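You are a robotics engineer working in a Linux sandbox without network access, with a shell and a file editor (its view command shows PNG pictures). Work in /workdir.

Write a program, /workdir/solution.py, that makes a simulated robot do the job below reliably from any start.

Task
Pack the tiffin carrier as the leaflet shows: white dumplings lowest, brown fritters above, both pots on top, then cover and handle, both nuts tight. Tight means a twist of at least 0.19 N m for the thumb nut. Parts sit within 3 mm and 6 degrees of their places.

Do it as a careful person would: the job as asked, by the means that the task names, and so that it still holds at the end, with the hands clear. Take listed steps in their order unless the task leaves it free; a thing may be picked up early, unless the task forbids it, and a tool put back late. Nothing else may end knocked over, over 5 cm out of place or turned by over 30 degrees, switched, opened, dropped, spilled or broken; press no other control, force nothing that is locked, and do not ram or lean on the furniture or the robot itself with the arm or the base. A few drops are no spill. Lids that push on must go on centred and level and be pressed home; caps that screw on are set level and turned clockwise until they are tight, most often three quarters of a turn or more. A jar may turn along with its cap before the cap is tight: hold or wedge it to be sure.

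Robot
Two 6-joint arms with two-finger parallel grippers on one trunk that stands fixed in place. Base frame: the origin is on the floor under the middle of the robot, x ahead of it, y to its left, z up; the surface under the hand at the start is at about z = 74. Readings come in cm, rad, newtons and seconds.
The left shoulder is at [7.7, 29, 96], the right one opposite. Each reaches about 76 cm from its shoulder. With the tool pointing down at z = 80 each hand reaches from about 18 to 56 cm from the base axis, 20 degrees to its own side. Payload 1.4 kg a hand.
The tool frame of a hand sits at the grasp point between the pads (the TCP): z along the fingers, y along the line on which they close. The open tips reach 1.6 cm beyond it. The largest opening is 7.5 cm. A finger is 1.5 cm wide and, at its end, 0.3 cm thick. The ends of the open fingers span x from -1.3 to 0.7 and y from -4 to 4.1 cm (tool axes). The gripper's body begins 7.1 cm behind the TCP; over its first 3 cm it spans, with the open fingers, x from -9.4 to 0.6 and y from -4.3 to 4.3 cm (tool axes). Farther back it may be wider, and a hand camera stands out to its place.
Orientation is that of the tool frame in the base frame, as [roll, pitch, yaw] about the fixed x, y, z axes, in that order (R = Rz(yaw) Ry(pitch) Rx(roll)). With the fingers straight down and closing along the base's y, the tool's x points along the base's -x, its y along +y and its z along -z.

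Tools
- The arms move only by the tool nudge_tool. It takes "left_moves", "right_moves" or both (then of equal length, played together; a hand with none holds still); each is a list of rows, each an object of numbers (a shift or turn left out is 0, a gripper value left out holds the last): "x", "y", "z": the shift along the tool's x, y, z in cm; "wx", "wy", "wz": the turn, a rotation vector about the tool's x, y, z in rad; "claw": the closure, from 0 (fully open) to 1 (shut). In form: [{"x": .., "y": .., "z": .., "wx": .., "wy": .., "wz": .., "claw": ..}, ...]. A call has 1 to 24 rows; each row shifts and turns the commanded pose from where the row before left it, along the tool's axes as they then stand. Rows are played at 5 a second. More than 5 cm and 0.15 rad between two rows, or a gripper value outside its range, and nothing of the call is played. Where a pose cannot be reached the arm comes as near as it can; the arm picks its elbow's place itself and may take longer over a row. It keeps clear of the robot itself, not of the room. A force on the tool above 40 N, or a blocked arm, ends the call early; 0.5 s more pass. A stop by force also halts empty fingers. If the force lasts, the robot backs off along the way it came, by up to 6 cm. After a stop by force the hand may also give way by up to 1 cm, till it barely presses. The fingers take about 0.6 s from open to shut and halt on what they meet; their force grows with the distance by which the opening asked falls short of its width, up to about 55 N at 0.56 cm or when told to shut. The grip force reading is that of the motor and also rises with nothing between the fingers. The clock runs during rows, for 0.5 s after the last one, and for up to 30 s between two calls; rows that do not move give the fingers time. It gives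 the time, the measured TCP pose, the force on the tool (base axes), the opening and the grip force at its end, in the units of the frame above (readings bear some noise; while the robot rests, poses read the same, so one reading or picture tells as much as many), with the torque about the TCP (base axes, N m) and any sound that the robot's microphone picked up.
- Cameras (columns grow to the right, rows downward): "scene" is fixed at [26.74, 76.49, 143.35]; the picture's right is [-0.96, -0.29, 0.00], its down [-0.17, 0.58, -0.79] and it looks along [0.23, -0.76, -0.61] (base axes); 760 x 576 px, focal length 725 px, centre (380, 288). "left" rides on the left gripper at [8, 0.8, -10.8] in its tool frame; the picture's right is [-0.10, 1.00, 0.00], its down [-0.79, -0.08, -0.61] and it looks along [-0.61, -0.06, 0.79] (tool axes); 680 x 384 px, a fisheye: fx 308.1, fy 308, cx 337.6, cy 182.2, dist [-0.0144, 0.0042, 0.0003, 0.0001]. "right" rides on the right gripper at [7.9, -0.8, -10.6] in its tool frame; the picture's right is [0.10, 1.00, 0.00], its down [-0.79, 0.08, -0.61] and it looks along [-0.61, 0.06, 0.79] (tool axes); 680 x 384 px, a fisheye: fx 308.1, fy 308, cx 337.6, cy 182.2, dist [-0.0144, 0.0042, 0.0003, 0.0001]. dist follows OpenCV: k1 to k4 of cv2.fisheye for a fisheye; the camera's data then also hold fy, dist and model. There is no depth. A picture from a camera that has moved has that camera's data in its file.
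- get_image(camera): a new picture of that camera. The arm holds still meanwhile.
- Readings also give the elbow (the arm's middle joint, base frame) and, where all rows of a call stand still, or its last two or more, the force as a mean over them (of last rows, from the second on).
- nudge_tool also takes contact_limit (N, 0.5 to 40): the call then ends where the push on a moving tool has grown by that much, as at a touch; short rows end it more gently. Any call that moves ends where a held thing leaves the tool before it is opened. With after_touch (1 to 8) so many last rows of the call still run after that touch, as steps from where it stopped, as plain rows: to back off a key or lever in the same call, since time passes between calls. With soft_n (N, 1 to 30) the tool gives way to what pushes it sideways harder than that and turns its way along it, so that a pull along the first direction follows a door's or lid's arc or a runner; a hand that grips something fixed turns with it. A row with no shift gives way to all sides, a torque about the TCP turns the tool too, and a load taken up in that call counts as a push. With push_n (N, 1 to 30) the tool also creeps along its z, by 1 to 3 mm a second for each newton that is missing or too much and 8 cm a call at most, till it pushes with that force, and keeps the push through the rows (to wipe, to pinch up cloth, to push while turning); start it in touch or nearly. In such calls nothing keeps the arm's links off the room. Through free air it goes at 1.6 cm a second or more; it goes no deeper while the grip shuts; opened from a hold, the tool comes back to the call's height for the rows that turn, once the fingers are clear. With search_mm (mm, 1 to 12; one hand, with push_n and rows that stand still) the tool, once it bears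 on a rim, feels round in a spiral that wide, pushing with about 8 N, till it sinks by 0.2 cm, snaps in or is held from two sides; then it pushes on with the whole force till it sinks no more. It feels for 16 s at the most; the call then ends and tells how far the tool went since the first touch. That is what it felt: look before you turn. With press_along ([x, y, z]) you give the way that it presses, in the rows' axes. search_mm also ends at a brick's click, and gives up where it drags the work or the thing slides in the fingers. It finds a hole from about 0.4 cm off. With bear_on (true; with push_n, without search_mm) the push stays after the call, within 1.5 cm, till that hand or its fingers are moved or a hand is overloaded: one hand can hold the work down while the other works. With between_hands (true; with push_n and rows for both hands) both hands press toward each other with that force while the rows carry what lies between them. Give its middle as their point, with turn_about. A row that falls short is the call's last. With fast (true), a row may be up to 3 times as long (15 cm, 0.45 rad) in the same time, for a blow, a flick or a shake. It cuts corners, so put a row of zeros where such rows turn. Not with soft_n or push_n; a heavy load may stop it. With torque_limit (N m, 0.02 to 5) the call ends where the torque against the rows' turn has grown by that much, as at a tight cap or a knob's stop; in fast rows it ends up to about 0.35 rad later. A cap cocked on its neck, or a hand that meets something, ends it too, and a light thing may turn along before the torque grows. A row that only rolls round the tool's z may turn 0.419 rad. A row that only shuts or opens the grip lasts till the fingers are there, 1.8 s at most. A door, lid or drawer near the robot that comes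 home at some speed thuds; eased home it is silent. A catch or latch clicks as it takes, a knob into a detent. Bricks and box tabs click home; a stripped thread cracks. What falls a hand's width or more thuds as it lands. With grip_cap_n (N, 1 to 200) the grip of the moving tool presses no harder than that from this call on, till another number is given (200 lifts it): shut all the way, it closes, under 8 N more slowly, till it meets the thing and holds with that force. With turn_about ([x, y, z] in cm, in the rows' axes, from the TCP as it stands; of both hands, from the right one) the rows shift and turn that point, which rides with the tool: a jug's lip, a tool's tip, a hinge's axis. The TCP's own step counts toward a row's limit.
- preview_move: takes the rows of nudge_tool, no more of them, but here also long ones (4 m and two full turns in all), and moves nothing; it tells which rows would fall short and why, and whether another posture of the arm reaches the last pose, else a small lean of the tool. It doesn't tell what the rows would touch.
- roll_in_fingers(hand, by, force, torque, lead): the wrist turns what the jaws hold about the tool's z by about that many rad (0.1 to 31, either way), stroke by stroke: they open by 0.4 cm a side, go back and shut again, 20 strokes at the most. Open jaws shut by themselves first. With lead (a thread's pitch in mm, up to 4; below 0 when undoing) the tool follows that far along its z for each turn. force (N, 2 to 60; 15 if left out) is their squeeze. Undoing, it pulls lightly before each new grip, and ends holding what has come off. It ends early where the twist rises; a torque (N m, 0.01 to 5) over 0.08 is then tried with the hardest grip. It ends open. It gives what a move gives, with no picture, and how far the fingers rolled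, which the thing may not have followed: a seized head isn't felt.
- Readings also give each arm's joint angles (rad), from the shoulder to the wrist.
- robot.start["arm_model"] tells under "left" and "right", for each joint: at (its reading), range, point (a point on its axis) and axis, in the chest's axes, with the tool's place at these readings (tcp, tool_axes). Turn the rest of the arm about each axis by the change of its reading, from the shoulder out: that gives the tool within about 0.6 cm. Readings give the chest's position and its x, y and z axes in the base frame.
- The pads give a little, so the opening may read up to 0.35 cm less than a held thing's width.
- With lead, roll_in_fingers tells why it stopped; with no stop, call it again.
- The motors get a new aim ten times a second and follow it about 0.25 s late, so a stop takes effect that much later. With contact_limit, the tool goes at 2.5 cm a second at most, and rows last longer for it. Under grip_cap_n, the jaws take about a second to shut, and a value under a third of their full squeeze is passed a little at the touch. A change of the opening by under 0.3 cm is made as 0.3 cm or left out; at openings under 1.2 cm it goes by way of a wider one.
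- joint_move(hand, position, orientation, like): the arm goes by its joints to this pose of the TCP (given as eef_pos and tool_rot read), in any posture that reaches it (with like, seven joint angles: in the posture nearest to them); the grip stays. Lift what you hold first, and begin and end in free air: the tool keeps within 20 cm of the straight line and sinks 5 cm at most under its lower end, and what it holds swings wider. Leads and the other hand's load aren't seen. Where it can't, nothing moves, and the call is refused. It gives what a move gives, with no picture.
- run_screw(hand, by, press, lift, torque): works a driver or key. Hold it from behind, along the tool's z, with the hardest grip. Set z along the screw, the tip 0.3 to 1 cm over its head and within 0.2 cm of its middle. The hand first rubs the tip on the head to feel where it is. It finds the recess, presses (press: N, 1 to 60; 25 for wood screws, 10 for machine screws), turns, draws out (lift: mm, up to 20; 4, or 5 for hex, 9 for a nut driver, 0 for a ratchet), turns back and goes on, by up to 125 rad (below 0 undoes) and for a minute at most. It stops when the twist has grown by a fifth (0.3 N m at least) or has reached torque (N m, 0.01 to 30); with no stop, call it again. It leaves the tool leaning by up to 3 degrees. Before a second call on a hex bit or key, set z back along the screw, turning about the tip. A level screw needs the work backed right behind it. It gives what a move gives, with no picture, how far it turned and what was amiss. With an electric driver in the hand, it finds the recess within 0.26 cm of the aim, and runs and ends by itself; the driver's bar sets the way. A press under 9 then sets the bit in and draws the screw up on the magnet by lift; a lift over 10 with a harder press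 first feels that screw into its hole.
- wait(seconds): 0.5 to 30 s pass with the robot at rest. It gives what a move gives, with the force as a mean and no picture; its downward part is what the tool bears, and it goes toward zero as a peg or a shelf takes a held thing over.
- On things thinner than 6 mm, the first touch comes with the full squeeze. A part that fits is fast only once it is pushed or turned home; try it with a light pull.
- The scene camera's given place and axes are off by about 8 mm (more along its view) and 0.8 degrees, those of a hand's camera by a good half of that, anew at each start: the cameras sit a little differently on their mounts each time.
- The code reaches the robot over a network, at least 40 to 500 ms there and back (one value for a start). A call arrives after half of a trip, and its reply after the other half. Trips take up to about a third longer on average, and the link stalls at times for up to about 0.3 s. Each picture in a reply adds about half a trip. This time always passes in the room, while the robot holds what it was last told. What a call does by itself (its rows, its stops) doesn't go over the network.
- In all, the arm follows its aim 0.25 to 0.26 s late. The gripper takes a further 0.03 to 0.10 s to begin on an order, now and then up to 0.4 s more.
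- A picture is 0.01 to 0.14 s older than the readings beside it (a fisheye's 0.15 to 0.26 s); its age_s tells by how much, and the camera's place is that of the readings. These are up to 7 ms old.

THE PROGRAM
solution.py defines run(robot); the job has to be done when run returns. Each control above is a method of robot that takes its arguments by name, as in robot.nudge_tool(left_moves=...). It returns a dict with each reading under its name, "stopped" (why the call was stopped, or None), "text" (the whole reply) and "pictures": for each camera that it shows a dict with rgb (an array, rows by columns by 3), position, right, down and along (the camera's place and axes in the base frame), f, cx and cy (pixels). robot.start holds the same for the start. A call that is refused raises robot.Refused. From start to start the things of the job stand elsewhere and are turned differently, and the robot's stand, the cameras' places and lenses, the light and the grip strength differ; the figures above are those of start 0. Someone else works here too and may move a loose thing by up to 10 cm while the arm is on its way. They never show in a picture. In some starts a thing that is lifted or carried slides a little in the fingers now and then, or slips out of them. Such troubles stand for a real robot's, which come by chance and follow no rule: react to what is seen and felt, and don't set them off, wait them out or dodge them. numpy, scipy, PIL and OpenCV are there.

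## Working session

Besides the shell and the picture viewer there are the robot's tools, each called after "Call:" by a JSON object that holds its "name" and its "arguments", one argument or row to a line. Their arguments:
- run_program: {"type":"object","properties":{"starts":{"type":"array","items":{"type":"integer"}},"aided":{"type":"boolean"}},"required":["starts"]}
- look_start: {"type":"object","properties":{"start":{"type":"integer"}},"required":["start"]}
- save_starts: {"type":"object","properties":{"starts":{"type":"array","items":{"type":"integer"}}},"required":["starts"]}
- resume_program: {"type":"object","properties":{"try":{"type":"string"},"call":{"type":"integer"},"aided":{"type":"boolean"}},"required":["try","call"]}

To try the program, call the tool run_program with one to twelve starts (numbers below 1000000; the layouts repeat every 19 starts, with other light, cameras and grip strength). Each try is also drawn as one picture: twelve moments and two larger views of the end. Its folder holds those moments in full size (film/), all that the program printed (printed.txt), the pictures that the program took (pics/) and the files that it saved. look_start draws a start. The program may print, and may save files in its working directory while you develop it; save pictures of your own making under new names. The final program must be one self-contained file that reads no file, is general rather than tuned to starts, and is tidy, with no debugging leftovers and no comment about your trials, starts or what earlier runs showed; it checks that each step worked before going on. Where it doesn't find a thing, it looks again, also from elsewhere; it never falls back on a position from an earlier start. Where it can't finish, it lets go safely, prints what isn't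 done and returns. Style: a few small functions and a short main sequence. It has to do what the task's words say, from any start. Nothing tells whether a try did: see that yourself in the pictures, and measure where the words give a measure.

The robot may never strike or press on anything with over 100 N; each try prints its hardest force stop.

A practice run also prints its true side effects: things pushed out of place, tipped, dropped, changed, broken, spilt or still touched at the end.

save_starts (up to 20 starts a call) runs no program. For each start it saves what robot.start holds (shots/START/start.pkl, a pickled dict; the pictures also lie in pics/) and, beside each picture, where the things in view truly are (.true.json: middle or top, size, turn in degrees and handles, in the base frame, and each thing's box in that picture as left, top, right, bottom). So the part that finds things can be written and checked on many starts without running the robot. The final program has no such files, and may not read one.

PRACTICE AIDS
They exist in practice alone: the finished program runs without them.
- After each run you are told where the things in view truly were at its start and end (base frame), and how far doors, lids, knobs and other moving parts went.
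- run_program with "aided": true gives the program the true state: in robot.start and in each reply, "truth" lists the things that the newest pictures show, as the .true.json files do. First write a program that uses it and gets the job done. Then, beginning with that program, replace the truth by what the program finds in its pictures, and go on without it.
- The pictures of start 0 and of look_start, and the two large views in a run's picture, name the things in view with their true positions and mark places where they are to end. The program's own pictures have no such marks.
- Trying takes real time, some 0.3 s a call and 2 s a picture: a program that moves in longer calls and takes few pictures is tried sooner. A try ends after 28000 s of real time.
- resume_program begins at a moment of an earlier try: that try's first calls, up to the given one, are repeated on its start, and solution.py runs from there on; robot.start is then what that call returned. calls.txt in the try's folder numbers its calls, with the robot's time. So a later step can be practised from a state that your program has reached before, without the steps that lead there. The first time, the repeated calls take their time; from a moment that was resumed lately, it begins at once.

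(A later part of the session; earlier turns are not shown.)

Call:
{"name": "run_program", "arguments": {
  "starts": [0,1,4,5,6,7,9,10,11,13,15,17],
  "aided": true
}}

```text
start 0: the program ran to its end; ended at 1717 s after 1122 calls; force stops 0; side effects: none; picture: runs/044_start0/film.png
truly, at the start (base frame, cm): tiffin carrier middle [65.3, -10.2, 82.5], turned -83.0 degrees; four-well tier middle [70.2, 28.3, 77.4], turned -128.0 degrees; rice dumpling middle [50.7, 2.0, 76.4], turned 171.0 degrees; rice dumpling middle [48.7, -6.4, 76.4], turned -90.0 degrees; rice dumpling middle [51.7, -13.1, 76.4], turned 3.0 degrees; rice dumpling middle [48.7, -19.2, 76.4], turned -90.0 degrees; four-well tier middle [46.2, 24.5, 77.5], turned -86.0 degrees; unniyappam fritter middle [39.7, 1.5, 76.4], turned 55.0 degrees; unniyappam fritter middle [42.3, -6.4, 76.4], turned -90.0 degrees; unniyappam fritter middle [42.3, -12.8, 76.4], turned -90.0 degrees; unniyappam fritter middle [39.7, -18.2, 76.4], turned 85.0 degrees; two-well tier middle [67.1, -50.5, 77.5], turned -131.0 degrees; chutney pot middle [68.8, 9.4, 77.0], turned -74.0 degrees; chutney pot middle [58.3, 5.4, 76.5], turned -28.0 degrees; carrier cover middle [42.8, -45.3, 76.4], turned 105.0 degrees; carrying handle middle [60.1, -30.3, 78.0], turned 0.0 degrees
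truly, at the end (base frame, cm): tiffin carrier middle [65.2, -10.3, 82.5], turned -83.0 degrees; four-well tier middle [70.2, 28.3, 77.4], turned -128.0 degrees; rice dumpling middle [63.1, -13.1, 76.8], turned -162.0 degrees; rice dumpling middle [62.4, -8.4, 76.8], turned -42.0 degrees; rice dumpling middle [68.0, -12.4, 76.8], turned -36.0 degrees; rice dumpling middle [67.5, -7.5, 76.8], turned -98.0 degrees; four-well tier middle [65.2, -10.2, 77.1], turned -82.0 degrees; unniyappam fritter middle [39.7, 1.5, 76.4], turned 55.0 degrees; unniyappam fritter middle [42.3, -6.4, 76.4], turned -90.0 degrees; unniyappam fritter middle [42.3, -12.8, 76.4], turned -90.0 degrees; unniyappam fritter middle [39.7, -18.2, 76.4], turned 85.0 degrees; two-well tier middle [67.1, -50.5, 77.5], turned -131.0 degrees; chutney pot middle [68.8, 9.4, 77.0], turned -74.0 degrees; chutney pot middle [58.3, 5.4, 76.5], turned -28.0 degrees; carrier cover middle [42.8, -45.3, 76.4], turned 105.0 degrees; carrying handle middle [60.1, -30.3, 78.0], turned 0.0 degrees
9 troubles; Not done: the dumplings, the middle tier, the fritters, the top tier, the pots, the cover, the handle, the nuts, probe.

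start 1: the program ran to its end; ended at 1165 s after 710 calls; force stops 0; side effects: none; picture: runs/044_start1/film.png
truly, at the start (base frame, cm): tiffin carrier middle [63.5, -18.2, 82.5], turned -73.0 degrees; four-well tier middle [65.8, 28.8, 77.5], turned 106.0 degrees; rice dumpling middle [49.0, -4.5, 76.4], turned -93.0 degrees; rice dumpling middle [48.7, -10.9, 76.4], turned -93.0 degrees; rice dumpling middle [48.3, -17.3, 76.4], turned -93.0 degrees; rice dumpling middle [46.9, -24.7, 76.4], turned 148.0 degrees; four-well tier middle [44.5, 30.4, 77.5], turned 99.0 degrees; unniyappam fritter middle [40.4, -4.8, 76.4], turned 90.0 degrees; unniyappam fritter middle [42.3, -10.6, 76.4], turned -93.0 degrees; unniyappam fritter middle [41.9, -17.0, 76.4], turned -93.0 degrees; unniyappam fritter middle [41.6, -23.4, 76.4], turned -93.0 degrees; two-well tier middle [66.8, -52.1, 77.5], turned -170.0 degrees; chutney pot middle [70.8, 13.1, 77.0], turned 98.0 degrees; chutney pot middle [62.9, 10.0, 77.0], turned -26.0 degrees; carrier cover middle [42.4, -58.9, 76.4], turned -4.0 degrees; carrying handle middle [51.9, -34.6, 78.0], turned -4.0 degrees
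truly, at the end (base frame, cm): tiffin carrier middle [63.5, -18.2, 82.5], turned -73.0 degrees; four-well tier middle [65.8, 28.8, 77.5], turned 106.0 degrees; rice dumpling middle [49.0, -4.5, 76.4], turned -93.0 degrees; rice dumpling middle [48.7, -10.9, 76.4], turned -93.0 degrees; rice dumpling middle [48.3, -17.3, 76.4], turned -93.0 degrees; rice dumpling middle [66.5, -19.6, 76.8], turned 160.0 degrees; four-well tier middle [63.5, -18.1, 77.1], turned -73.0 degrees; unniyappam fritter middle [40.4, -4.8, 76.4], turned 90.0 degrees; unniyappam fritter middle [42.3, -10.6, 76.4], turned -93.0 degrees; unniyappam fritter middle [41.9, -17.0, 76.4], turned -93.0 degrees; unniyappam fritter middle [41.6, -23.4, 76.4], turned -93.0 degrees; two-well tier middle [66.8, -52.1, 77.5], turned -170.0 degrees; chutney pot middle [70.8, 13.1, 77.0], turned 98.0 degrees; chutney pot middle [62.9, 10.0, 77.0], turned -26.0 degrees; carrier cover middle [42.4, -58.9, 76.4], turned -4.0 degrees; carrying handle middle [51.9, -34.6, 78.0], turned -4.0 degrees
8 troubles; Not done: the dumplings, the middle tier, the fritters, the top tier, the pots, the cover, the handle, the nuts, probe.

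start 4: the program ran to its end; ended at 1934 s after 1393 calls; force stops 0; side effects: carrier handle is still touched; picture: runs/044_start4/film.png
truly, at the start (base frame, cm): tiffin carrier middle [51.9, -15.1, 82.5], turned -83.0 degrees; four-well tier middle [54.8, 19.8, 77.5], turned -10.0 degrees; rice dumpling middle [38.7, -10.0, 76.4], turned -90.0 degrees; rice dumpling middle [38.7, -16.4, 76.4], turned -90.0 degrees; rice dumpling middle [38.7, -22.8, 76.4], turned -90.0 degrees; rice dumpling middle [38.7, -29.2, 76.4], turned -90.0 degrees; four-well tier middle [31.7, 25.3, 77.5], turned -118.0 degrees; unniyappam fritter middle [32.3, -10.0, 76.4], turned -90.0 degrees; unniyappam fritter middle [29.7, -19.9, 76.4], turned -149.0 degrees; unniyappam fritter middle [31.0, -26.6, 76.4], turned 164.0 degrees; unniyappam fritter middle [29.6, -33.6, 76.1], turned 131.0 degrees; two-well tier middle [55.9, -61.8, 77.5], turned -138.0 degrees; chutney pot middle [55.7, 0.2, 77.0], turned 124.0 degrees; chutney pot middle [45.7, 1.3, 77.0], turned -88.0 degrees; carrier cover middle [35.3, -53.7, 76.4], turned -91.0 degrees; carrying handle middle [48.8, -38.9, 78.0], turned -1.0 degrees
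truly, at the end (base frame, cm): tiffin carrier middle [51.5, -15.2, 82.5], turned -79.0 degrees; four-well tier middle [51.5, -15.3, 81.7], turned -79.0 degrees; rice dumpling middle [49.6, -18.1, 76.8], turned -66.0 degrees; rice dumpling middle [48.7, -13.2, 76.8], turned -111.0 degrees; rice dumpling middle [54.4, -17.2, 76.8], turned -161.0 degrees; rice dumpling middle [53.8, -12.2, 76.8], turned 14.0 degrees; four-well tier middle [51.6, -15.3, 77.1], turned 101.0 degrees; unniyappam fritter middle [49.5, -18.2, 81.4], turned -121.0 degrees; unniyappam fritter middle [48.6, -13.3, 81.4], turned 136.0 degrees; unniyappam fritter middle [54.4, -17.3, 81.4], turned -165.0 degrees; unniyappam fritter middle [53.5, -12.4, 81.4], turned -98.0 degrees; two-well tier middle [51.4, -15.3, 86.3], turned -79.0 degrees; chutney pot middle [51.9, -18.5, 86.2], turned 89.0 degrees; chutney pot middle [50.7, -12.0, 86.2], turned -43.0 degrees; carrier cover middle [51.4, -15.2, 89.8], turned -80.0 degrees; carrying handle middle [51.6, -15.5, 95.6], turned 99.0 degrees
3 troubles;

start 5: the program ran to its end; ended at 1355 s after 777 calls; force stops 0; side effects: none; picture: runs/044_start5/film.png
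truly, at the start (base frame, cm): tiffin carrier middle [57.0, -10.7, 82.5], turned -90.0 degrees; four-well tier middle [63.5, 33.5, 77.5], turned 127.0 degrees; rice dumpling middle [45.0, 1.9, 76.4], turned -159.0 degrees; rice dumpling middle [44.2, -7.5, 76.4], turned -100.0 degrees; rice dumpling middle [42.8, -12.5, 76.4], turned -90.0 degrees; rice dumpling middle [42.8, -18.9, 76.4], turned -90.0 degrees; four-well tier middle [35.6, 32.1, 77.5], turned -67.0 degrees; unniyappam fritter middle [35.5, 1.1, 76.4], turned -85.0 degrees; unniyappam fritter middle [36.4, -6.2, 76.4], turned -90.0 degrees; unniyappam fritter middle [36.4, -12.6, 76.4], turned -90.0 degrees; unniyappam fritter middle [36.4, -19.0, 76.4], turned -90.0 degrees; two-well tier middle [61.3, -42.6, 77.5], turned -86.0 degrees; chutney pot middle [66.4, 10.5, 76.7], turned -164.0 degrees; chutney pot middle [46.1, 14.4, 77.0], turned -170.0 degrees; carrier cover middle [38.4, -44.6, 76.4], turned -145.0 degrees; carrying handle middle [55.6, -26.9, 78.0], turned -163.0 degrees
truly, at the end (base frame, cm): tiffin carrier middle [57.2, -10.4, 82.5], turned -85.0 degrees; four-well tier middle [63.5, 33.5, 77.5], turned 127.0 degrees; rice dumpling middle [45.0, 1.9, 76.4], turned -159.0 degrees; rice dumpling middle [44.2, -7.5, 76.4], turned -100.0 degrees; rice dumpling middle [42.8, -12.5, 76.4], turned -90.0 degrees; rice dumpling middle [59.8, -7.6, 76.8], turned -40.0 degrees; four-well tier middle [57.2, -10.3, 77.1], turned 96.0 degrees; unniyappam fritter middle [35.5, 1.1, 76.4], turned -85.0 degrees; unniyappam fritter middle [36.4, -6.2, 76.4], turned -90.0 degrees; unniyappam fritter middle [36.4, -12.6, 76.4], turned -90.0 degrees; unniyappam fritter middle [36.4, -19.0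, 76.4], turned -90.0 degrees; two-well tier middle [61.3, -42.6, 77.5], turned -86.0 degrees; chutney pot middle [66.4, 10.5, 76.7], turned -164.0 degrees; chutney pot middle [46.1, 14.4, 77.0], turned -170.0 degrees; carrier cover middle [38.4, -44.6, 76.4], turned -145.0 degrees; carrying handle middle [55.6, -26.9, 78.0], turned -163.0 degrees
8 troubles; Not done: the dumplings, the middle tier, the fritters, the top tier, the pots, the cover, the handle, the nuts, probe.

start 6: the program ran to its end; ended at 1313 s after 857 calls; force stops 0; side effects: none; picture: runs/044_start6/film.png
truly, at the start (base frame, cm): tiffin carrier middle [65.0, -6.9, 82.5], turned -84.0 degrees; four-well tier middle [68.6, 31.1, 77.5], turned -118.0 degrees; rice dumpling middle [52.1, 4.5, 76.4], turned 78.0 degrees; rice dumpling middle [52.1, -1.8, 76.4], turned -111.0 degrees; rice dumpling middle [50.2, -10.8, 76.4], turned -94.0 degrees; rice dumpling middle [50.4, -18.0, 76.4], turned -94.0 degrees; four-well tier middle [42.2, 33.1, 77.5], turned -99.0 degrees; unniyappam fritter middle [45.5, 1.6, 76.4], turned -94.0 degrees; unniyappam fritter middle [45.0, -4.8, 76.4], turned -94.0 degrees; unniyappam fritter middle [44.6, -11.1, 76.4], turned -94.0 degrees; unniyappam fritter middle [44.1, -17.5, 76.4], turned -94.0 degrees; two-well tier middle [66.1, -51.3, 77.5], turned -6.0 degrees; chutney pot middle [70.9, 15.2, 77.0], turned 178.0 degrees; chutney pot middle [60.3, 12.0, 77.0], turned -116.0 degrees; carrier cover middle [44.3, -51.6, 76.4], turned 163.0 degrees; carrying handle middle [55.5, -31.4, 78.0], turned 155.0 degrees
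truly, at the end (base frame, cm): tiffin carrier middle [64.9, -6.9, 82.5], turned -84.0 degrees; four-well tier middle [68.6, 31.1, 77.5], turned -118.0 degrees; rice dumpling middle [52.1, 4.5, 76.4], turned 78.0 degrees; rice dumpling middle [62.4, -4.4, 76.8], turned -119.0 degrees; rice dumpling middle [67.7, -9.1, 76.8], turned -104.0 degrees; rice dumpling middle [67.1, -4.3, 76.8], turned -54.0 degrees; four-well tier middle [64.9, -6.9, 77.1], turned 96.0 degrees; unniyappam fritter middle [45.5, 1.6, 76.4], turned -94.0 degrees; unniyappam fritter middle [45.0, -4.8, 76.4], turned -94.0 degrees; unniyappam fritter middle [44.6, -11.1, 76.4], turned -94.0 degrees; unniyappam fritter middle [44.1, -17.5, 76.4], turned -94.0 degrees; two-well tier middle [66.1, -51.3, 77.5], turned -6.0 degrees; chutney pot middle [70.9, 15.2, 77.0], turned 178.0 degrees; chutney pot middle [60.3, 12.0, 77.0], turned -116.0 degrees; carrier cover middle [44.3, -51.6, 76.4], turned 163.0 degrees; carrying handle middle [55.5, -31.4, 78.0], turned 155.0 degrees
8 troubles; Not done: the dumplings, the middle tier, the fritters, the top tier, the pots, the cover, the handle, the nuts, probe.

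start 7: the program ran to its end; ended at 1470 s after 927 calls; force stops 0; side effects: carrier handle is still touched; picture: runs/044_start7/film.png
truly, at the start (base frame, cm): tiffin carrier middle [52.0, -12.8, 82.5], turned -92.0 degrees; four-well tier middle [55.5, 33.7, 77.5], turned -76.0 degrees; rice dumpling middle [38.0, 0.5, 76.4], turned -122.0 degrees; rice dumpling middle [38.6, -4.9, 76.4], turned -90.0 degrees; rice dumpling middle [38.6, -11.3, 76.4], turned -90.0 degrees; rice dumpling middle [38.6, -17.7, 76.4], turned -90.0 degrees; four-well tier middle [36.9, 25.2, 77.5], turned -89.0 degrees; unniyappam fritter middle [32.3, 1.5, 76.4], turned -90.0 degrees; unniyappam fritter middle [32.2, -4.9, 76.4], turned -90.0 degrees; unniyappam fritter middle [32.2, -11.3, 76.4], turned -90.0 degrees; unniyappam fritter middle [29.5, -17.9, 76.4], turned -127.0 degrees; two-well tier middle [59.2, -49.2, 77.5], turned 14.0 degrees; chutney pot middle [58.7, 15.3, 77.0], turned 141.0 degrees; chutney pot middle [50.9, 17.6, 77.0], turned -174.0 degrees; carrier cover middle [34.4, -43.5, 76.4], turned 2.0 degrees; carrying handle middle [49.3, -31.6, 78.0], turned 2.0 degrees
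truly, at the end (base frame, cm): tiffin carrier middle [51.9, -12.8, 82.5], turned -92.0 degrees; four-well tier middle [52.0, -12.8, 81.7], turned -92.0 degrees; four-well tier middle [51.9, -12.8, 77.1], turned -92.0 degrees; two-well tier middle [51.8, -12.8, 86.3], turned 88.0 degrees; chutney pot middle [51.7, -16.2, 86.2], turned 98.0 degrees; chutney pot middle [51.9, -9.5, 86.2], turned -161.0 degrees; carrier cover middle [51.8, -12.8, 89.8], turned 88.0 degrees; carrying handle middle [52.1, -12.8, 94.7], turned 85.0 degrees; thumb nut middle [38.1, 8.1, 76.0], turned 100.0 degrees; thumb nut middle [33.3, 9.9, 76.0], turned -89.0 degrees; carrier leaflet middle [73.7, -13.2, 87.3], turned -87.0 degrees; snack board middle [35.4, -8.0, 74.4], turned -90.0 degrees; handle board middle [44.7, -42.9, 74.6], turned -88.0 degrees; tier board middle [45.1, 21.3, 74.6], turned -89.0 degrees
1 troubles;

start 9: the program ran to its end; ended at 1311 s after 780 calls; force stops 0; side effects: none; picture: runs/044_start9/film.png
truly, at the start (base frame, cm): tiffin carrier middle [58.5, -13.5, 82.5], turned -100.0 degrees; four-well tier middle [63.7, 33.1, 77.5], turned -111.0 degrees; rice dumpling middle [43.7, 7.0, 75.7], turned 92.0 degrees; rice dumpling middle [43.6, -5.6, 76.4], turned -119.0 degrees; rice dumpling middle [42.4, -12.7, 76.4], turned -19.0 degrees; rice dumpling middle [45.0, -20.9, 76.4], turned -140.0 degrees; four-well tier middle [40.9, 27.1, 77.5], turned -88.0 degrees; unniyappam fritter middle [35.8, -0.1, 76.4], turned -168.0 degrees; unniyappam fritter middle [34.8, -5.9, 76.4], turned -178.0 degrees; unniyappam fritter middle [36.5, -15.1, 76.4], turned -89.0 degrees; unniyappam fritter middle [36.6, -21.5, 76.4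], turned -89.0 degrees; two-well tier middle [59.7, -46.5, 77.5], turned 66.0 degrees; chutney pot middle [64.9, 12.8, 77.0], turned 108.0 degrees; chutney pot middle [52.7, 14.4, 77.0], turned -100.0 degrees; carrier cover middle [36.6, -52.5, 76.4], turned -87.0 degrees; carrying handle middle [56.1, -28.9, 78.0], turned -1.0 degrees
truly, at the end (base frame, cm): tiffin carrier middle [58.4, -13.4, 82.5], turned -99.0 degrees; four-well tier middle [63.7, 33.1, 77.5], turned -111.0 degrees; rice dumpling middle [43.7, 7.0, 75.7], turned 92.0 degrees; rice dumpling middle [43.6, -5.6, 76.4], turned -119.0 degrees; rice dumpling middle [42.4, -12.7, 76.4], turned -19.0 degrees; rice dumpling middle [61.6, -11.1, 76.8], turned -141.0 degrees; four-well tier middle [58.4, -13.3, 77.1], turned -99.0 degrees; unniyappam fritter middle [35.8, -0.1, 76.4], turned -168.0 degrees; unniyappam fritter middle [34.8, -5.9, 76.4], turned -178.0 degrees; unniyappam fritter middle [36.5, -15.1, 76.4], turned -89.0 degrees; unniyappam fritter middle [36.6, -21.5, 76.4], turned -89.0 degrees; two-well tier middle [59.7, -46.5, 77.5], turned 66.0 degrees; chutney pot middle [64.9, 12.8, 77.0], turned 108.0 degrees; chutney pot middle [52.7, 14.4, 77.0], turned -100.0 degrees; carrier cover middle [36.6, -52.5, 76.4], turned -87.0 degrees; carrying handle middle [56.1, -28.9, 78.0], turned -1.0 degrees
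8 troubles; Not done: the dumplings, the middle tier, the fritters, the top tier, the pots, the cover, the handle, the nuts, probe.

start 10: the program ran to its end; ended at 1296 s after 786 calls; force stops 0; side effects: none; picture: runs/044_start10/film.png
truly, at the start (base frame, cm): tiffin carrier middle [61.5, -9.4, 82.5], turned -95.0 degrees; four-well tier middle [68.9, 32.7, 77.5], turned -86.0 degrees; rice dumpling middle [47.7, 0.9, 76.4], turned 94.0 degrees; rice dumpling middle [48.9, -6.7, 76.4], turned -90.0 degrees; rice dumpling middle [48.9, -13.1, 76.4], turned -90.0 degrees; rice dumpling middle [48.9, -19.5, 76.4], turned -90.0 degrees; four-well tier middle [47.8, 31.7, 77.5], turned 75.0 degrees; unniyappam fritter middle [42.5, -0.3, 76.4], turned -90.0 degrees; unniyappam fritter middle [40.1, -7.4, 76.4], turned -108.0 degrees; unniyappam fritter middle [42.5, -13.1, 76.4], turned -90.0 degrees; unniyappam fritter middle [42.5, -19.5, 76.4], turned -90.0 degrees; two-well tier middle [70.8, -47.8, 77.4], turned 114.0 degrees; chutney pot middle [66.6, 9.5, 77.0], turned 150.0 degrees; chutney pot middle [58.3, 9.7, 77.0], turned 34.0 degrees; carrier cover middle [42.3, -53.4, 76.4], turned 88.0 degrees; carrying handle middle [59.0, -32.4, 78.0], turned 2.0 degrees
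truly, at the end (base frame, cm): tiffin carrier middle [61.3, -9.3, 82.5], turned -94.0 degrees; four-well tier middle [68.9, 32.7, 77.5], turned -86.0 degrees; rice dumpling middle [47.7, 0.9, 76.4], turned 94.0 degrees; rice dumpling middle [48.9, -6.7, 76.4], turned -90.0 degrees; rice dumpling middle [48.9, -13.1, 76.4], turned -90.0 degrees; rice dumpling middle [64.1, -6.9, 76.8], turned -57.0 degrees; four-well tier middle [61.3, -9.3, 77.1], turned -93.0 degrees; unniyappam fritter middle [42.5, -0.3, 76.4], turned -90.0 degrees; unniyappam fritter middle [40.1, -7.4, 76.4], turned -108.0 degrees; unniyappam fritter middle [42.5, -13.1, 76.4], turned -90.0 degrees; unniyappam fritter middle [42.5, -19.5, 76.4], turned -90.0 degrees; two-well tier middle [70.8, -47.8, 77.4], turned 114.0 degrees; chutney pot middle [66.6, 9.5, 77.0], turned 150.0 degrees; chutney pot middle [58.3, 9.7, 77.0], turned 34.0 degrees; carrier cover middle [42.3, -53.4, 76.4], turned 88.0 degrees; carrying handle middle [59.0, -32.4, 78.0], turned 2.0 degrees
8 troubles; Not done: the dumplings, the middle tier, the fritters, the top tier, the pots, the cover, the handle, the nuts, probe.

start 11: the program ran to its end; ended at 1732 s after 1095 calls; force stops 0; side effects: none; picture: runs/044_start11/film.png
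truly, at the start (base frame, cm): tiffin carrier middle [65.3, -15.4, 82.5], turned -89.0 degrees; four-well tier middle [69.0, 29.7, 77.5], turned -177.0 degrees; rice dumpling middle [48.5, -3.9, 76.4], turned -83.0 degrees; rice dumpling middle [51.8, -9.8, 76.4], turned -50.0 degrees; rice dumpling middle [49.9, -16.6, 76.4], turned -83.0 degrees; rice dumpling middle [50.6, -23.0, 76.4], turned -83.0 degrees; four-well tier middle [46.4, 29.3, 77.5], turned 105.0 degrees; unniyappam fritter middle [42.1, -4.6, 76.4], turned -83.0 degrees; unniyappam fritter middle [43.0, -12.0, 76.4], turned -3.0 degrees; unniyappam fritter middle [43.6, -17.3, 76.4], turned -83.0 degrees; unniyappam fritter middle [43.6, -26.4, 76.4], turned 76.0 degrees; two-well tier middle [70.9, -48.9, 77.4], turned -150.0 degrees; chutney pot middle [62.6, 12.1, 77.0], turned 154.0 degrees; chutney pot middle [52.5, 6.1, 77.0], turned -59.0 degrees; carrier cover middle [43.6, -57.9, 76.4], turned -111.0 degrees; carrying handle middle [58.1, -35.2, 78.0], turned 6.0 degrees
truly, at the end (base frame, cm): tiffin carrier middle [65.2, -15.5, 82.5], turned -89.0 degrees; four-well tier middle [69.0, 29.7, 77.5], turned -177.0 degrees; rice dumpling middle [62.8, -13.4, 76.8], turned -111.0 degrees; rice dumpling middle [51.8, -9.8, 76.4], turned -50.0 degrees; rice dumpling middle [67.8, -18.1, 76.8], turned -90.0 degrees; rice dumpling middle [67.6, -13.0, 76.8], turned -90.0 degrees; four-well tier middle [65.1, -15.6, 77.1], turned -89.0 degrees; unniyappam fritter middle [42.1, -4.6, 76.4], turned -83.0 degrees; unniyappam fritter middle [43.0, -12.0, 76.4], turned -3.0 degrees; unniyappam fritter middle [43.6, -17.3, 76.4], turned -83.0 degrees; unniyappam fritter middle [43.6, -26.4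, 76.4], turned 76.0 degrees; two-well tier middle [70.9, -48.9, 77.4], turned -150.0 degrees; chutney pot middle [62.6, 12.1, 77.0], turned 154.0 degrees; chutney pot middle [52.5, 6.1, 77.0], turned -59.0 degrees; carrier cover middle [43.6, -57.9, 76.4], turned -111.0 degrees; carrying handle middle [58.1, -35.2, 78.0], turned 6.0 degrees
9 troubles; Not done: the dumplings, the middle tier, the fritters, the top tier, the pots, the cover, the handle, the nuts, probe.

start 13: the program ran to its end; ended at 2416 s after 1606 calls; force stops 0; side effects: none; picture: runs/044_start13/film.png
truly, at the start (base frame, cm): tiffin carrier middle [54.5, -7.7, 82.5], turned -90.0 degrees; four-well tier middle [58.1, 31.0, 77.5], turned -50.0 degrees; rice dumpling middle [38.9, 7.4, 76.4], turned 12.0 degrees; rice dumpling middle [39.5, 1.9, 76.4], turned 163.0 degrees; rice dumpling middle [38.4, -8.6, 76.4], turned -21.0 degrees; rice dumpling middle [38.7, -14.2, 76.4], turned -90.0 degrees; four-well tier middle [38.1, 31.0, 77.5], turned -93.0 degrees; unniyappam fritter middle [31.2, 5.1, 76.4], turned 92.0 degrees; unniyappam fritter middle [32.3, -1.4, 76.4], turned -90.0 degrees; unniyappam fritter middle [29.3, -8.1, 76.4], turned 123.0 degrees; unniyappam fritter middle [31.1, -14.4, 76.4], turned 165.0 degrees; two-well tier middle [54.0, -43.2, 77.5], turned -82.0 degrees; chutney pot middle [60.9, 9.6, 76.5], turned -91.0 degrees; chutney pot middle [33.1, 17.9, 77.0], turned -96.0 degrees; carrier cover middle [33.5, -37.9, 76.4], turned 179.0 degrees; carrying handle middle [49.7, -24.2, 78.0], turned -3.0 degrees
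truly, at the end (base frame, cm): tiffin carrier middle [54.4, -7.6, 82.5], turned -89.0 degrees; four-well tier middle [54.5, -7.6, 81.7], turned -89.0 degrees; four-well tier middle [54.5, -7.6, 77.1], turned -89.0 degrees; two-well tier middle [54.3, -7.7, 86.3], turned -89.0 degrees; chutney pot middle [56.8, 2.8, 76.4], turned 27.0 degrees; chutney pot middle [54.2, -4.4, 86.2], turned -101.0 degrees; carrier cover middle [33.5, -37.9, 76.4], turned 179.0 degrees; carrying handle middle [49.7, -24.2, 78.0], turned -3.0 degrees; thumb nut middle [52.9, 10.5, 75.2], turned -145.0 degrees; thumb nut middle [29.7, 12.0, 75.1], turned 162.0 degrees; handle board middle [44.1, -35.1, 74.6], turned -93.0 degrees; tier board middle [46.1, 26.5, 74.6], turned -93.0 degrees
11 troubles; Not done: the pots, the cover, the handle, the nuts, probe.

start 15: the program ran to its end; ended at 1658 s after 852 calls; force stops 0; side effects: none; picture: runs/044_start15/film.png
truly, at the start (base frame, cm): tiffin carrier middle [53.3, -11.2, 82.5], turned -105.0 degrees; four-well tier middle [59.1, 31.8, 77.5], turned -107.0 degrees; rice dumpling middle [38.7, 0.0, 76.4], turned -90.0 degrees; rice dumpling middle [38.7, -6.4, 76.4], turned -90.0 degrees; rice dumpling middle [37.7, -16.0, 76.4], turned 173.0 degrees; rice dumpling middle [36.2, -23.5, 76.3], turned 157.0 degrees; four-well tier middle [33.7, 31.4, 77.5], turned 40.0 degrees; unniyappam fritter middle [32.3, 0.0, 76.4], turned -90.0 degrees; unniyappam fritter middle [32.3, -6.4, 76.4], turned -90.0 degrees; unniyappam fritter middle [31.8, -14.1, 76.4], turned 112.0 degrees; unniyappam fritter middle [29.5, -23.5, 76.1], turned 134.0 degrees; two-well tier middle [55.3, -52.0, 77.5], turned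 -72.0 degrees; chutney pot middle [56.4, 6.8, 77.0], turned -72.0 degrees; chutney pot middle [44.9, 10.1, 77.0], turned -95.0 degrees; carrier cover middle [37.0, -43.5, 76.4], turned -90.0 degrees; carrying handle middle [50.2, -28.3, 78.0], turned 0.0 degrees
truly, at the end (base frame, cm): tiffin carrier middle [53.3, -11.2, 82.5], turned -105.0 degrees; four-well tier middle [59.1, 31.8, 77.5], turned -107.0 degrees; rice dumpling middle [38.7, 0.0, 76.4], turned -90.0 degrees; rice dumpling middle [38.7, -6.4, 76.4], turned -90.0 degrees; rice dumpling middle [37.7, -16.0, 76.4], turned 173.0 degrees; rice dumpling middle [56.5, -9.4, 76.8], turned -157.0 degrees; four-well tier middle [53.3, -11.1, 77.1], turned -104.0 degrees; unniyappam fritter middle [32.3, -6.4, 76.4], turned -90.0 degrees; unniyappam fritter middle [31.8, -14.1, 76.4], turned 112.0 degrees; unniyappam fritter middle [29.5, -23.5, 76.1], turned 134.0 degrees; two-well tier middle [55.3, -52.0, 77.5], turned -72.0 degrees; chutney pot middle [56.4, 6.8, 77.0], turned -72.0 degrees; chutney pot middle [44.9, 10.1, 77.0], turned -95.0 degrees; carrier cover middle [37.0, -43.5, 76.4], turned -90.0 degrees; carrying handle middle [50.2, -28.3, 78.0], turned 0.0 degrees; thumb nut middle [36.0, 13.1, 76.0], turned -134.0 degrees
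9 troubles; Not done: the dumplings, the middle tier, the fritters, the top tier, the pots, the cover, the handle, the nuts, probe.

start 17: the program ran to its end; ended at 1786 s after 1079 calls; force stops 0; side effects: carrier dumpling broken; picture: runs/044_start17/film.png
truly, at the start (base frame, cm): tiffin carrier middle [58.3, -1.8, 82.5], turned -87.0 degrees; four-well tier middle [63.0, 30.9, 77.5], turned -180.0 degrees; rice dumpling middle [45.2, 12.1, 75.6], turned 119.0 degrees; rice dumpling middle [42.7, -3.1, 76.4], turned -96.0 degrees; rice dumpling middle [42.0, -9.5, 76.4], turned -96.0 degrees; rice dumpling middle [40.0, -16.4, 76.4], turned -89.0 degrees; four-well tier middle [38.7, 39.5, 77.5], turned 44.0 degrees; unniyappam fritter middle [37.0, 4.0, 76.4], turned -96.0 degrees; unniyappam fritter middle [36.3, -2.4, 76.4], turned -96.0 degrees; unniyappam fritter middle [33.6, -7.7, 76.4], turned 19.0 degrees; unniyappam fritter middle [34.9, -15.1, 76.4], turned -96.0 degrees; two-well tier middle [60.2, -41.9, 77.5], turned 122.0 degrees; chutney pot middle [61.7, 14.3, 77.0], turned 50.0 degrees; chutney pot middle [52.8, 17.1, 77.0], turned -92.0 degrees; carrier cover middle [39.2, -40.3, 76.4], turned -91.0 degrees; carrying handle middle [52.8, -25.5, 78.0], turned -1.0 degrees
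truly, at the end (base frame, cm): tiffin carrier middle [58.2, -1.9, 82.5], turned -87.0 degrees; four-well tier middle [63.0, 30.9, 77.5], turned -180.0 degrees; rice dumpling middle [45.2, 12.1, 75.6], turned 119.0 degrees; rice dumpling middle [55.9, 0.3, 76.8], turned -119.0 degrees; rice dumpling middle [60.9, -4.3, 76.8], turned -162.0 degrees; rice dumpling middle [60.7, 0.6, 76.8], turned -28.0 degrees; four-well tier middle [58.3, -1.8, 77.1], turned -87.0 degrees; unniyappam fritter middle [37.0, 4.0, 76.4], turned -96.0 degrees; unniyappam fritter middle [36.3, -2.4, 76.4], turned -96.0 degrees; unniyappam fritter middle [33.6, -7.7, 76.4], turned 19.0 degrees; unniyappam fritter middle [34.9, -15.1, 76.4], turned -96.0 degrees; two-well tier middle [60.2, -41.9, 77.5], turned 122.0 degrees; chutney pot middle [61.7, 14.3, 77.0], turned 50.0 degrees; chutney pot middle [52.8, 17.1, 77.0], turned -92.0 degrees; carrier cover middle [39.2, -40.3, 76.4], turned -91.0 degrees; carrying handle middle [52.8, -25.5, 78.0], turned -1.0 degrees
9 troubles; Not done: the dumplings, the middle tier, the fritters, the top tier, the pots, the cover, the handle, the nuts, probe.
```

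```bash
cd /workdir; for s in 0 1 4 5 6 7 9 10 11 13 15 17; do echo "## $s"; grep -h -E "^Trouble|====|from |Error" runs/044_start$s/out.txt | cut -c1-150 | uniq -c | head -24; done
```

```text
## 0
      1 ==== step 1 done, call 109 t 182.1 cpu 41 wall 299
      1    from stack/thread call 142
      1 Trouble with the lowest tier: the carrier is not where it was expected.
      1 ==== step 2 done, call 273 t 433.2 cpu 76 wall 618
      1    from fill/bring/shift/pick call 325
      1 Trouble with the dumplings: the fingers missed the dumpling.
      1    from fill/bring call 578
      1 Trouble with the dumplings: the dumpling is out of reach.
      1    from fill/bring call 724
      1 Trouble with the dumplings: the dumpling is out of reach.
      1    from fill/bring call 791
      1 Trouble with the dumplings: the dumpling is out of reach.
      1    from fill/bring call 857
      1 Trouble with the dumplings: the dumpling is out of reach.
      1    from fill/bring call 989
      1 Trouble with the dumplings: the dumpling is out of reach.
      1    from fill/bring call 1053
      1 Trouble with the dumplings: the dumpling is out of reach.
      1    from fill/bring call 1112
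      1 Trouble with the dumplings: the dumpling is out of reach.
## 1
      1 ==== step 1 done, call 109 t 181.1 cpu 31 wall 287
      1 ==== step 2 done, call 183 t 286.5 cpu 35 wall 445
      1    from fill/bring/pick call 235
      1 Trouble with the dumplings: the fingers missed the dumpling.
      1    from fill/bring/shift/pick call 311
      1 Trouble with the dumplings: the fingers missed the dumpling.
      1    from fill/bring/shift/pick call 389
      1 Trouble with the dumplings: the fingers missed the dumpling.
      1    from fill/bring/shift/pick call 457
      1 Trouble with the dumplings: the fingers missed the dumpling.
      1    from fill/bring call 521
      1 Trouble with the dumplings: the dumpling is out of reach.
      1    from fill/bring call 585
      1 Trouble with the dumplings: the dumpling is out of reach.
      1    from fill/bring call 647
      1 Trouble with the dumplings: the dumpling is out of reach.
      1    from fill/bring call 699
      1 Trouble with the dumplings: the dumpling is out of reach.
## 4
      1 ==== step 1 done, call 106 t 174.3 cpu 33 wall 278
      1    from stack/thread call 139
      1 Trouble with the lowest tier: the four-well tier has turned in the fingers.
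      1 ==== step 2 done, call 262 t 414.8 cpu 66 wall 597
      1 ==== step 3 done, call 664 t 893.0 cpu 85 wall 1157
      1    from stack call 723
      1 Trouble with the middle tier: the four-well tier does not sit right.
      1    from stack/thread call 859
      1 Trouble with the middle tier: the four-well tier does not go onto the rods.
      1 ==== step 4 done, call 985 t 1419.4 cpu 147 wall 1768
      1 ==== step 5 done, call 1184 t 1662.3 cpu 156 wall 1981
      1 ==== step 6 done, call 1236 t 1735.2 cpu 158 wall 2049
      1 ==== step 7 done, call 1309 t 1829.5 cpu 163 wall 2128
      1 ==== step 8 done, call 1359 t 1891.6 cpu 165 wall 2182
## 5
      1 ==== step 1 done, call 102 t 183.3 cpu 31 wall 286
      1 ==== step 2 done, call 190 t 316.8 cpu 35 wall 459
      1    from fill/bring/pick call 238
      1 Trouble with the dumplings: the fingers missed the dumpling.
      1    from fill/bring/pick call 312
      1 Trouble with the dumplings: the fingers missed the dumpling.
      1    from fill/bring/pick call 391
      1 Trouble with the dumplings: the fingers missed the dumpling.
      1    from fill/bring/pick call 466
      1 Trouble with the dumplings: the fingers missed the dumpling.
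      1    from fill/bring/pick call 541
      1 Trouble with the dumplings: the fingers missed the dumpling.
      1    from fill/bring/pick call 614
      1 Trouble with the dumplings: the fingers missed the dumpling.
      1    from fill/bring/pick call 689
      1 Trouble with the dumplings: the fingers missed the dumpling.
      1    from fill/bring/pick call 764
      1 Trouble with the dumplings: the fingers missed the dumpling.
## 6
      1 ==== step 1 done, call 110 t 180.3 cpu 34 wall 284
      1 ==== step 2 done, call 194 t 302.3 cpu 37 wall 453
      1    from fill/bring call 306
      1 Trouble with the dumplings: the dumpling is out of reach.
      1    from fill/bring call 369
      1 Trouble with the dumplings: the dumpling is out of reach.
      1    from fill/bring call 434
      1 Trouble with the dumplings: the dumpling is out of reach.
      1    from fill/bring call 493
      1 Trouble with the dumplings: the dumpling is out of reach.
      1    from fill/bring call 556
      1 Trouble with the dumplings: the dumpling is out of reach.
      1    from fill/bring call 618
      1 Trouble with the dumplings: the dumpling is out of reach.
      1    from fill/bring call 748
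      1 Trouble with the dumplings: the dumpling is out of reach.
      1    from fill/bring call 846
      1 Trouble with the dumplings: the dumpling is out of reach.
## 7
      1 ==== step 1 done, call 109 t 202.4 cpu 31 wall 296
      1 ==== step 2 done, call 163 t 295.6 cpu 35 wall 408
      1 ==== step 3 done, call 453 t 712.7 cpu 49 wall 882
      1 ==== step 4 done, call 509 t 805.5 cpu 52 wall 989
      1    from fill/bring/pick call 585
      1 Trouble with the fritters: the fingers missed the fritter.
      1 ==== step 5 done, call 713 t 1136.4 cpu 76 wall 1344
      1 ==== step 6 done, call 770 t 1225.5 cpu 78 wall 1432
      1 ==== step 7 done, call 846 t 1346.8 cpu 83 wall 1539
      1 ==== step 8 done, call 893 t 1418.5 cpu 85 wall 1607
## 9
      1 ==== step 1 done, call 108 t 185.9 cpu 35 wall 295
      1 ==== step 2 done, call 173 t 283.2 cpu 39 wall 415
      1    from fill/bring/pick call 222
      1 Trouble with the dumplings: the fingers missed the dumpling.
      1    from fill/bring/pick call 298
      1 Trouble with the dumplings: the fingers missed the dumpling.
      1    from fill/bring/pick call 378
      1 Trouble with the dumplings: the fingers missed the dumpling.
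      1    from fill/bring/pick call 455
      1 Trouble with the dumplings: the fingers missed the dumpling.
      1    from fill/bring/pick call 533
      1 Trouble with the dumplings: the fingers missed the dumpling.
      1    from fill/bring/pick call 613
      1 Trouble with the dumplings: the fingers missed the dumpling.
      1    from fill/bring/pick call 691
      1 Trouble with the dumplings: the fingers missed the dumpling.
      1    from fill/bring/pick call 769
      1 Trouble with the dumplings: the fingers missed the dumpling.
## 10
      1 ==== step 1 done, call 105 t 174.3 cpu 37 wall 305
      1 ==== step 2 done, call 188 t 296.2 cpu 41 wall 471
      1    from fill/bring/shift/pick call 236
      1 Trouble with the dumplings: the fingers missed the dumpling.
      1    from fill/bring/shift/pick call 315
      1 Trouble with the dumplings: the fingers missed the dumpling.
      1    from fill/bring/shift/pick call 396
      1 Trouble with the dumplings: the fingers missed the dumpling.
      1    from fill/bring/shift/pick call 466
      1 Trouble with the dumplings: the fingers missed the dumpling.
      1    from fill/bring/shift/pick call 549
      1 Trouble with the dumplings: the fingers missed the dumpling.
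      1    from fill/bring/shift/pick call 628
      1 Trouble with the dumplings: the fingers missed the dumpling.
      1    from fill/bring/shift/pick call 705
      1 Trouble with the dumplings: the fingers missed the dumpling.
      1    from fill/bring/shift/pick call 774
      1 Trouble with the dumplings: the fingers missed the dumpling.
## 11
      1 ==== step 1 done, call 111 t 192.4 cpu 37 wall 272
      1    from stack/bring/pick/line/play/send call 156
      1 Trouble with the lowest tier: the left arm fell short.
      1 ==== step 2 done, call 288 t 476.4 cpu 71 wall 653
      1    from fill/bring call 514
      1 Trouble with the dumplings: the dumpling is out of reach.
      1    from fill/bring call 612
      1 Trouble with the dumplings: the dumpling is out of reach.
      1    from fill/bring call 707
      1 Trouble with the dumplings: the dumpling is out of reach.
      1    from fill/bring call 773
      1 Trouble with the dumplings: the dumpling is out of reach.
      1    from fill/bring call 899
      1 Trouble with the dumplings: the dumpling is out of reach.
      1    from fill/bring call 963
      1 Trouble with the dumplings: the dumpling is out of reach.
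      1    from fill/bring call 1021
      1 Trouble with the dumplings: the dumpling is out of reach.
      1    from fill/bring call 1085
      1 Trouble with the dumplings: the dumpling is out of reach.
## 13
      1 ==== step 1 done, call 100 t 174.8 cpu 31 wall 185
      1 ==== step 2 done, call 158 t 274.1 cpu 35 wall 307
      1    from fill/bring/pick call 236
      1 Trouble with the dumplings: the fingers missed the dumpling.
      1    from fill/bring/pick call 346
      1 Trouble with the dumplings: the fingers missed the dumpling.
      1 ==== step 3 done, call 589 t 882.7 cpu 98 wall 1054
      1 ==== step 4 done, call 650 t 971.5 cpu 101 wall 1158
      1 ==== step 5 done, call 820 t 1195.9 cpu 108 wall 1405
      1    from stack/thread call 897
      1 Trouble with the top tier: the two-well tier does not go onto the rods.
      1 ==== step 6 done, call 1020 t 1529.0 cpu 134 wall 1798
      1    from fill/bring/pick/line/play/send call 1071
      1 Trouble with the pots: stopped in row 3 (left hand): the held thing left the tool; the commanded pose is now the measured one.
      1    from fill/bring/pick call 1147
      1 Trouble with the pots: the fingers missed the pot.
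      1    from fill/bring/pick call 1223
      1 Trouble with the pots: the fingers missed the pot.
      1    from fill/bring/pick call 1292
      1 Trouble with the pots: the fingers missed the pot.
      1    from fill/bring/pick call 1369
      1 Trouble with the pots: the fingers missed the pot.
      1    from fill/bring/pick call 1444
      1 Trouble with the pots: the fingers missed the pot.
## 15
      1 ==== step 1 done, call 109 t 216.6 cpu 30 wall 280
      1    from stack/thread call 141
      1 Trouble with the lowest tier: the carrier is not where it was expected.
      1 ==== step 2 done, call 265 t 507.8 cpu 54 wall 636
      1    from fill/bring/pick call 310
      1 Trouble with the dumplings: the fingers missed the dumpling.
      1    from fill/bring/pick call 385
      1 Trouble with the dumplings: the fingers missed the dumpling.
      1 Trouble with the dumplings: stopped in row 1 (right hand): the held thing left the tool; the commanded pose is now the measured one.
      1    from fill/bring/pick call 491
      1 Trouble with the dumplings: the fingers missed the dumpling.
      1    from fill/bring/pick call 571
      1 Trouble with the dumplings: the fingers missed the dumpling.
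      1    from fill/bring/pick call 650
      1 Trouble with the dumplings: the fingers missed the dumpling.
      1    from fill/bring/pick call 732
      1 Trouble with the dumplings: the fingers missed the dumpling.
      1    from fill/bring/pick call 840
      1 Trouble with the dumplings: the fingers missed the dumpling.
## 17
      1 ==== step 1 done, call 106 t 190.2 cpu 37 wall 236
      1    from stack/thread call 137
      1 Trouble with the lowest tier: the carrier is not where it was expected.
      1 ==== step 2 done, call 271 t 464.7 cpu 63 wall 584
      1    from fill/bring/pick call 330
      1 Trouble with the dumplings: the fingers missed the dumpling.
      1    from fill/bring call 434
      1 Trouble with the dumplings: the dumpling is out of reach.
      1    from fill/bring call 531
      1 Trouble with the dumplings: the dumpling is out of reach.
      1    from fill/bring call 640
      1 Trouble with the dumplings: the dumpling is out of reach.
      1    from fill/bring call 748
      1 Trouble with the dumplings: the dumpling is out of reach.
      1    from fill/bring/pick call 900
      1 Trouble with the dumplings: the fingers missed the dumpling.
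      1    from fill/bring call 1003
      1 Trouble with the dumplings: the dumpling is out of reach.
      1    from fill/bring call 1066
      1 Trouble with the dumplings: the dumpling is out of reach.
```

```bash
cd /workdir; sed -n '/step 2 done/,/call 312/p' runs/044_start5/out.txt | cut -c1-250 | grep -v "seen " | head -50; echo; tail -25 runs/044_start4/out.txt | cut -c1-250; echo;  tail -12 runs/044_start7/out.txt | cut -c1-250
```

```text
==== step 2 done, call 190 t 316.8 cpu 35 wall 459
  fill [] 0
  bring dumpling [ 41.88 -19.36  74.73] right 1.0 [0 6] [0.5 4.1] [0.2 0.6] meet inf
snap 195 323.0 pick r [ 40.2 -19.3  82.6] 4.99 riceng[42.8,-12.5,76.4]y-90t0 riceng[42.8,-18.9,76.4]y-90t0 unnier[36.4,-12.6,76.4]y-90t0 unnier[36.4,-19.0,76.4]y-90t0
   refit dumpling [ 41.73 -19.32  74.75] by [-0.15  0.04  0.02 -0.   -0.    0.  ] 0.9
snap 202 331.6 check_hold r [ 41.5 -19.3  80.8] 2.81 riceng[42.8,-12.5,76.4]y-90t0 riceng[42.9,-19.0,80.1]y-89t1 unnier[36.4,-12.6,76.4]y-90t0 unnier[36.4,-19.0,76.4]y-90t0
   nest 0.5 0.05
snap 208 341.7 check_hold r [58.4 -8.9 84. ] 2.81 tiffer[57.0,-10.7,82.5]y-89t0 riceng[59.6,-7.9,83.3]y-44t1 fourer[57.0,-10.7,77.1]y91t0
   refit four-well tier [ 56.12 -11.27  74.72] by [ 0.05 -0.06 -0.08 -0.25 -0.06 -0.04] 0.91
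   lowered [0.01 0.16 0.26] [ 0.1  0.4 -0.1 -0.2  0.   0. ]
snap 223 359.8 gaze r [ 49.6 -12.9  88.2] 7.49 tiffer[57.0,-10.7,82.5]y-89t0
   refit four-well tier [ 56.17 -11.2   74.71] by [-0.02  0.   -0.02 -0.82 -0.47 -0.35] 0.76
   inside [-1.4  -4.29  0.36] 0.0 0.67 3 empty
   inside [-2.63  2.78  0.36] 0.0 0.57 3 empty
   inside [2.95 0.13 0.34] 0.0 0.48 3 empty
  fill [np.float64(7.02)] 0
  bring dumpling [51.88 -9.85 75.08] right 2.8 [14  2] [inf 2.7] [1.1 1.2] meet inf
snap 229 370.7 pick r [51.3 -9.8 83.5] 4.21 tiffer[57.0,-10.7,82.5]y-89t0 riceng[44.2,-7.5,76.4]y-100t0 riceng[59.7,-8.1,76.8]y-44t0 fourer[57.0,-10.7,77.1]y91t0
   refit four-well tier [ 56.27 -11.21  74.74] by [-0.01  0.1   0.01  0.29 -0.14 -0.17] 0.84
   from fill/bring/pick call 238
Trouble with the dumplings: the fingers missed the dumpling.
snap 301 500.1 gaze r [ 49.3 -13.1  88.8] 7.49 tiffer[57.0,-10.7,82.5]y-89t0
   refit four-well tier [ 56.17 -11.08  74.69] by [-0.12  0.2  -0.05 -0.91 -0.41 -0.17] 0.76
   inside [-1.37 -4.23  0.36] 0.0 0.8 3 empty
   inside [-2.59  2.81  0.38] 0.0 0.55 3 empty
   inside [2.96 0.21 0.34] 0.0 0.47 3 empty
  fill [np.float64(6.93)] 0
  bring dumpling [51.74 -9.81 75.1 ] right 2.7 [15  1] [inf 2.7] [1.1 1.1] meet inf
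snap 306 509.0 pick r [51.3 -9.9 83.6] 4.21 tiffer[57.0,-10.7,82.5]y-89t0 riceng[44.2,-7.5,76.4]y-100t0 riceng[59.7,-8.0,76.8]y-44t0 fourer[57.0,-10.6,77.1]y90t0
   refit four-well tier [ 56.24 -11.03  74.76] by [-0.17  0.27  0.03  0.24 -0.07  0.11] 0.79
   from fill/bring/pick call 312

                      [spread, spread, 0.01, 0.05, 0.05, 4 * spread], 0.85, 6 + int(20 * spread))
                      ^^^^^^^^^^^^^^^^^^^^^^^^^^^^^^^^^^^^^^^^^^^^^^^^^^^^^^^^^^^^^^^^^^^^^^^^^^^
  File "solution.py", line 424, in search
    found.append(fit(shape, guess, views, spread, (12, 8, 5, 3, 2, 2), start))
                 ~~~^^^^^^^^^^^^^^^^^^^^^^^^^^^^^^^^^^^^^^^^^^^^^^^^^^^^^^^^^
  File "solution.py", line 411, in fit
    offset, strength, J = map(np.concatenate, zip(*(trace(shape, T, view, reach) for view in views)))
                                              ~~~^^^^^^^^^^^^^^^^^^^^^^^^^^^^^^^^^^^^^^^^^^^^^^^^^^^
  File "solution.py", line 411, in <genexpr>
    offset, strength, J = map(np.concatenate, zip(*(trace(shape, T, view, reach) for view in views)))
                                                    ~~~~~^^^^^^^^^^^^^^^^^^^^^^^
  File "solution.py", line 398, in trace
    at, normal, offset, strength = edges(view, points, o[:, 3:6] @ T[:3, :3].T, o[:, 6], reach)
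                                   ~~~~~^^^^^^^^^^^^^^^^^^^^^^^^^^^^^^^^^^^^^^^^^^^^^^^^^^^^^^^
  File "solution.py", line 383, in edges
    profile = sum(sample(view.tones, line + k * along[:, None]) for k in (-1, 0, 1)) / 3
              ~~~^^^^^^^^^^^^^^^^^^^^^^^^^^^^^^^^^^^^^^^^^^^^^^^^^^^^^^^^^^^^^^^^^^^
  File "solution.py", line 383, in <genexpr>
    profile = sum(sample(view.tones, line + k * along[:, None]) for k in (-1, 0, 1)) / 3
                  ~~~~~~^^^^^^^^^^^^^^^^^^^^^^^^^^^^^^^^^^^^^^^
  File "solution.py", line 371, in sample
    return cv2.remap(image, flat, None, cv2.INTER_LINEAR).reshape(pixel.shape[:-1] + image.shape[2:])
           ~~~~~~~~~^^^^^^^^^^^^^^^^^^^^^^^^^^^^^^^^^^^^^
cv2.error: OpenCV(4.12.0) /io/opencv/modules/imgproc/src/imgwarp.cpp:1703: error: (-215:Assertion failed) !_map1.empty() in function 'remap'


                                   ~~~~~^^^^^^^^^^^^^^^^^^^^^^^^^^^^^^^^^^^^^^^^^^^^^^^^^^^^^^^
  File "solution.py", line 383, in edges
    profile = sum(sample(view.tones, line + k * along[:, None]) for k in (-1, 0, 1)) / 3
              ~~~^^^^^^^^^^^^^^^^^^^^^^^^^^^^^^^^^^^^^^^^^^^^^^^^^^^^^^^^^^^^^^^^^^^
  File "solution.py", line 383, in <genexpr>
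    profile = sum(sample(view.tones, line + k * along[:, None]) for k in (-1, 0, 1)) / 3
                  ~~~~~~^^^^^^^^^^^^^^^^^^^^^^^^^^^^^^^^^^^^^^^
  File "solution.py", line 371, in sample
    return cv2.remap(image, flat, None, cv2.INTER_LINEAR).reshape(pixel.shape[:-1] + image.shape[2:])
           ~~~~~~~~~^^^^^^^^^^^^^^^^^^^^^^^^^^^^^^^^^^^^^
cv2.error: OpenCV(4.12.0) /io/opencv/modules/imgproc/src/imgwarp.cpp:1703: error: (-215:Assertion failed) !_map1.empty() in function 'remap'
```

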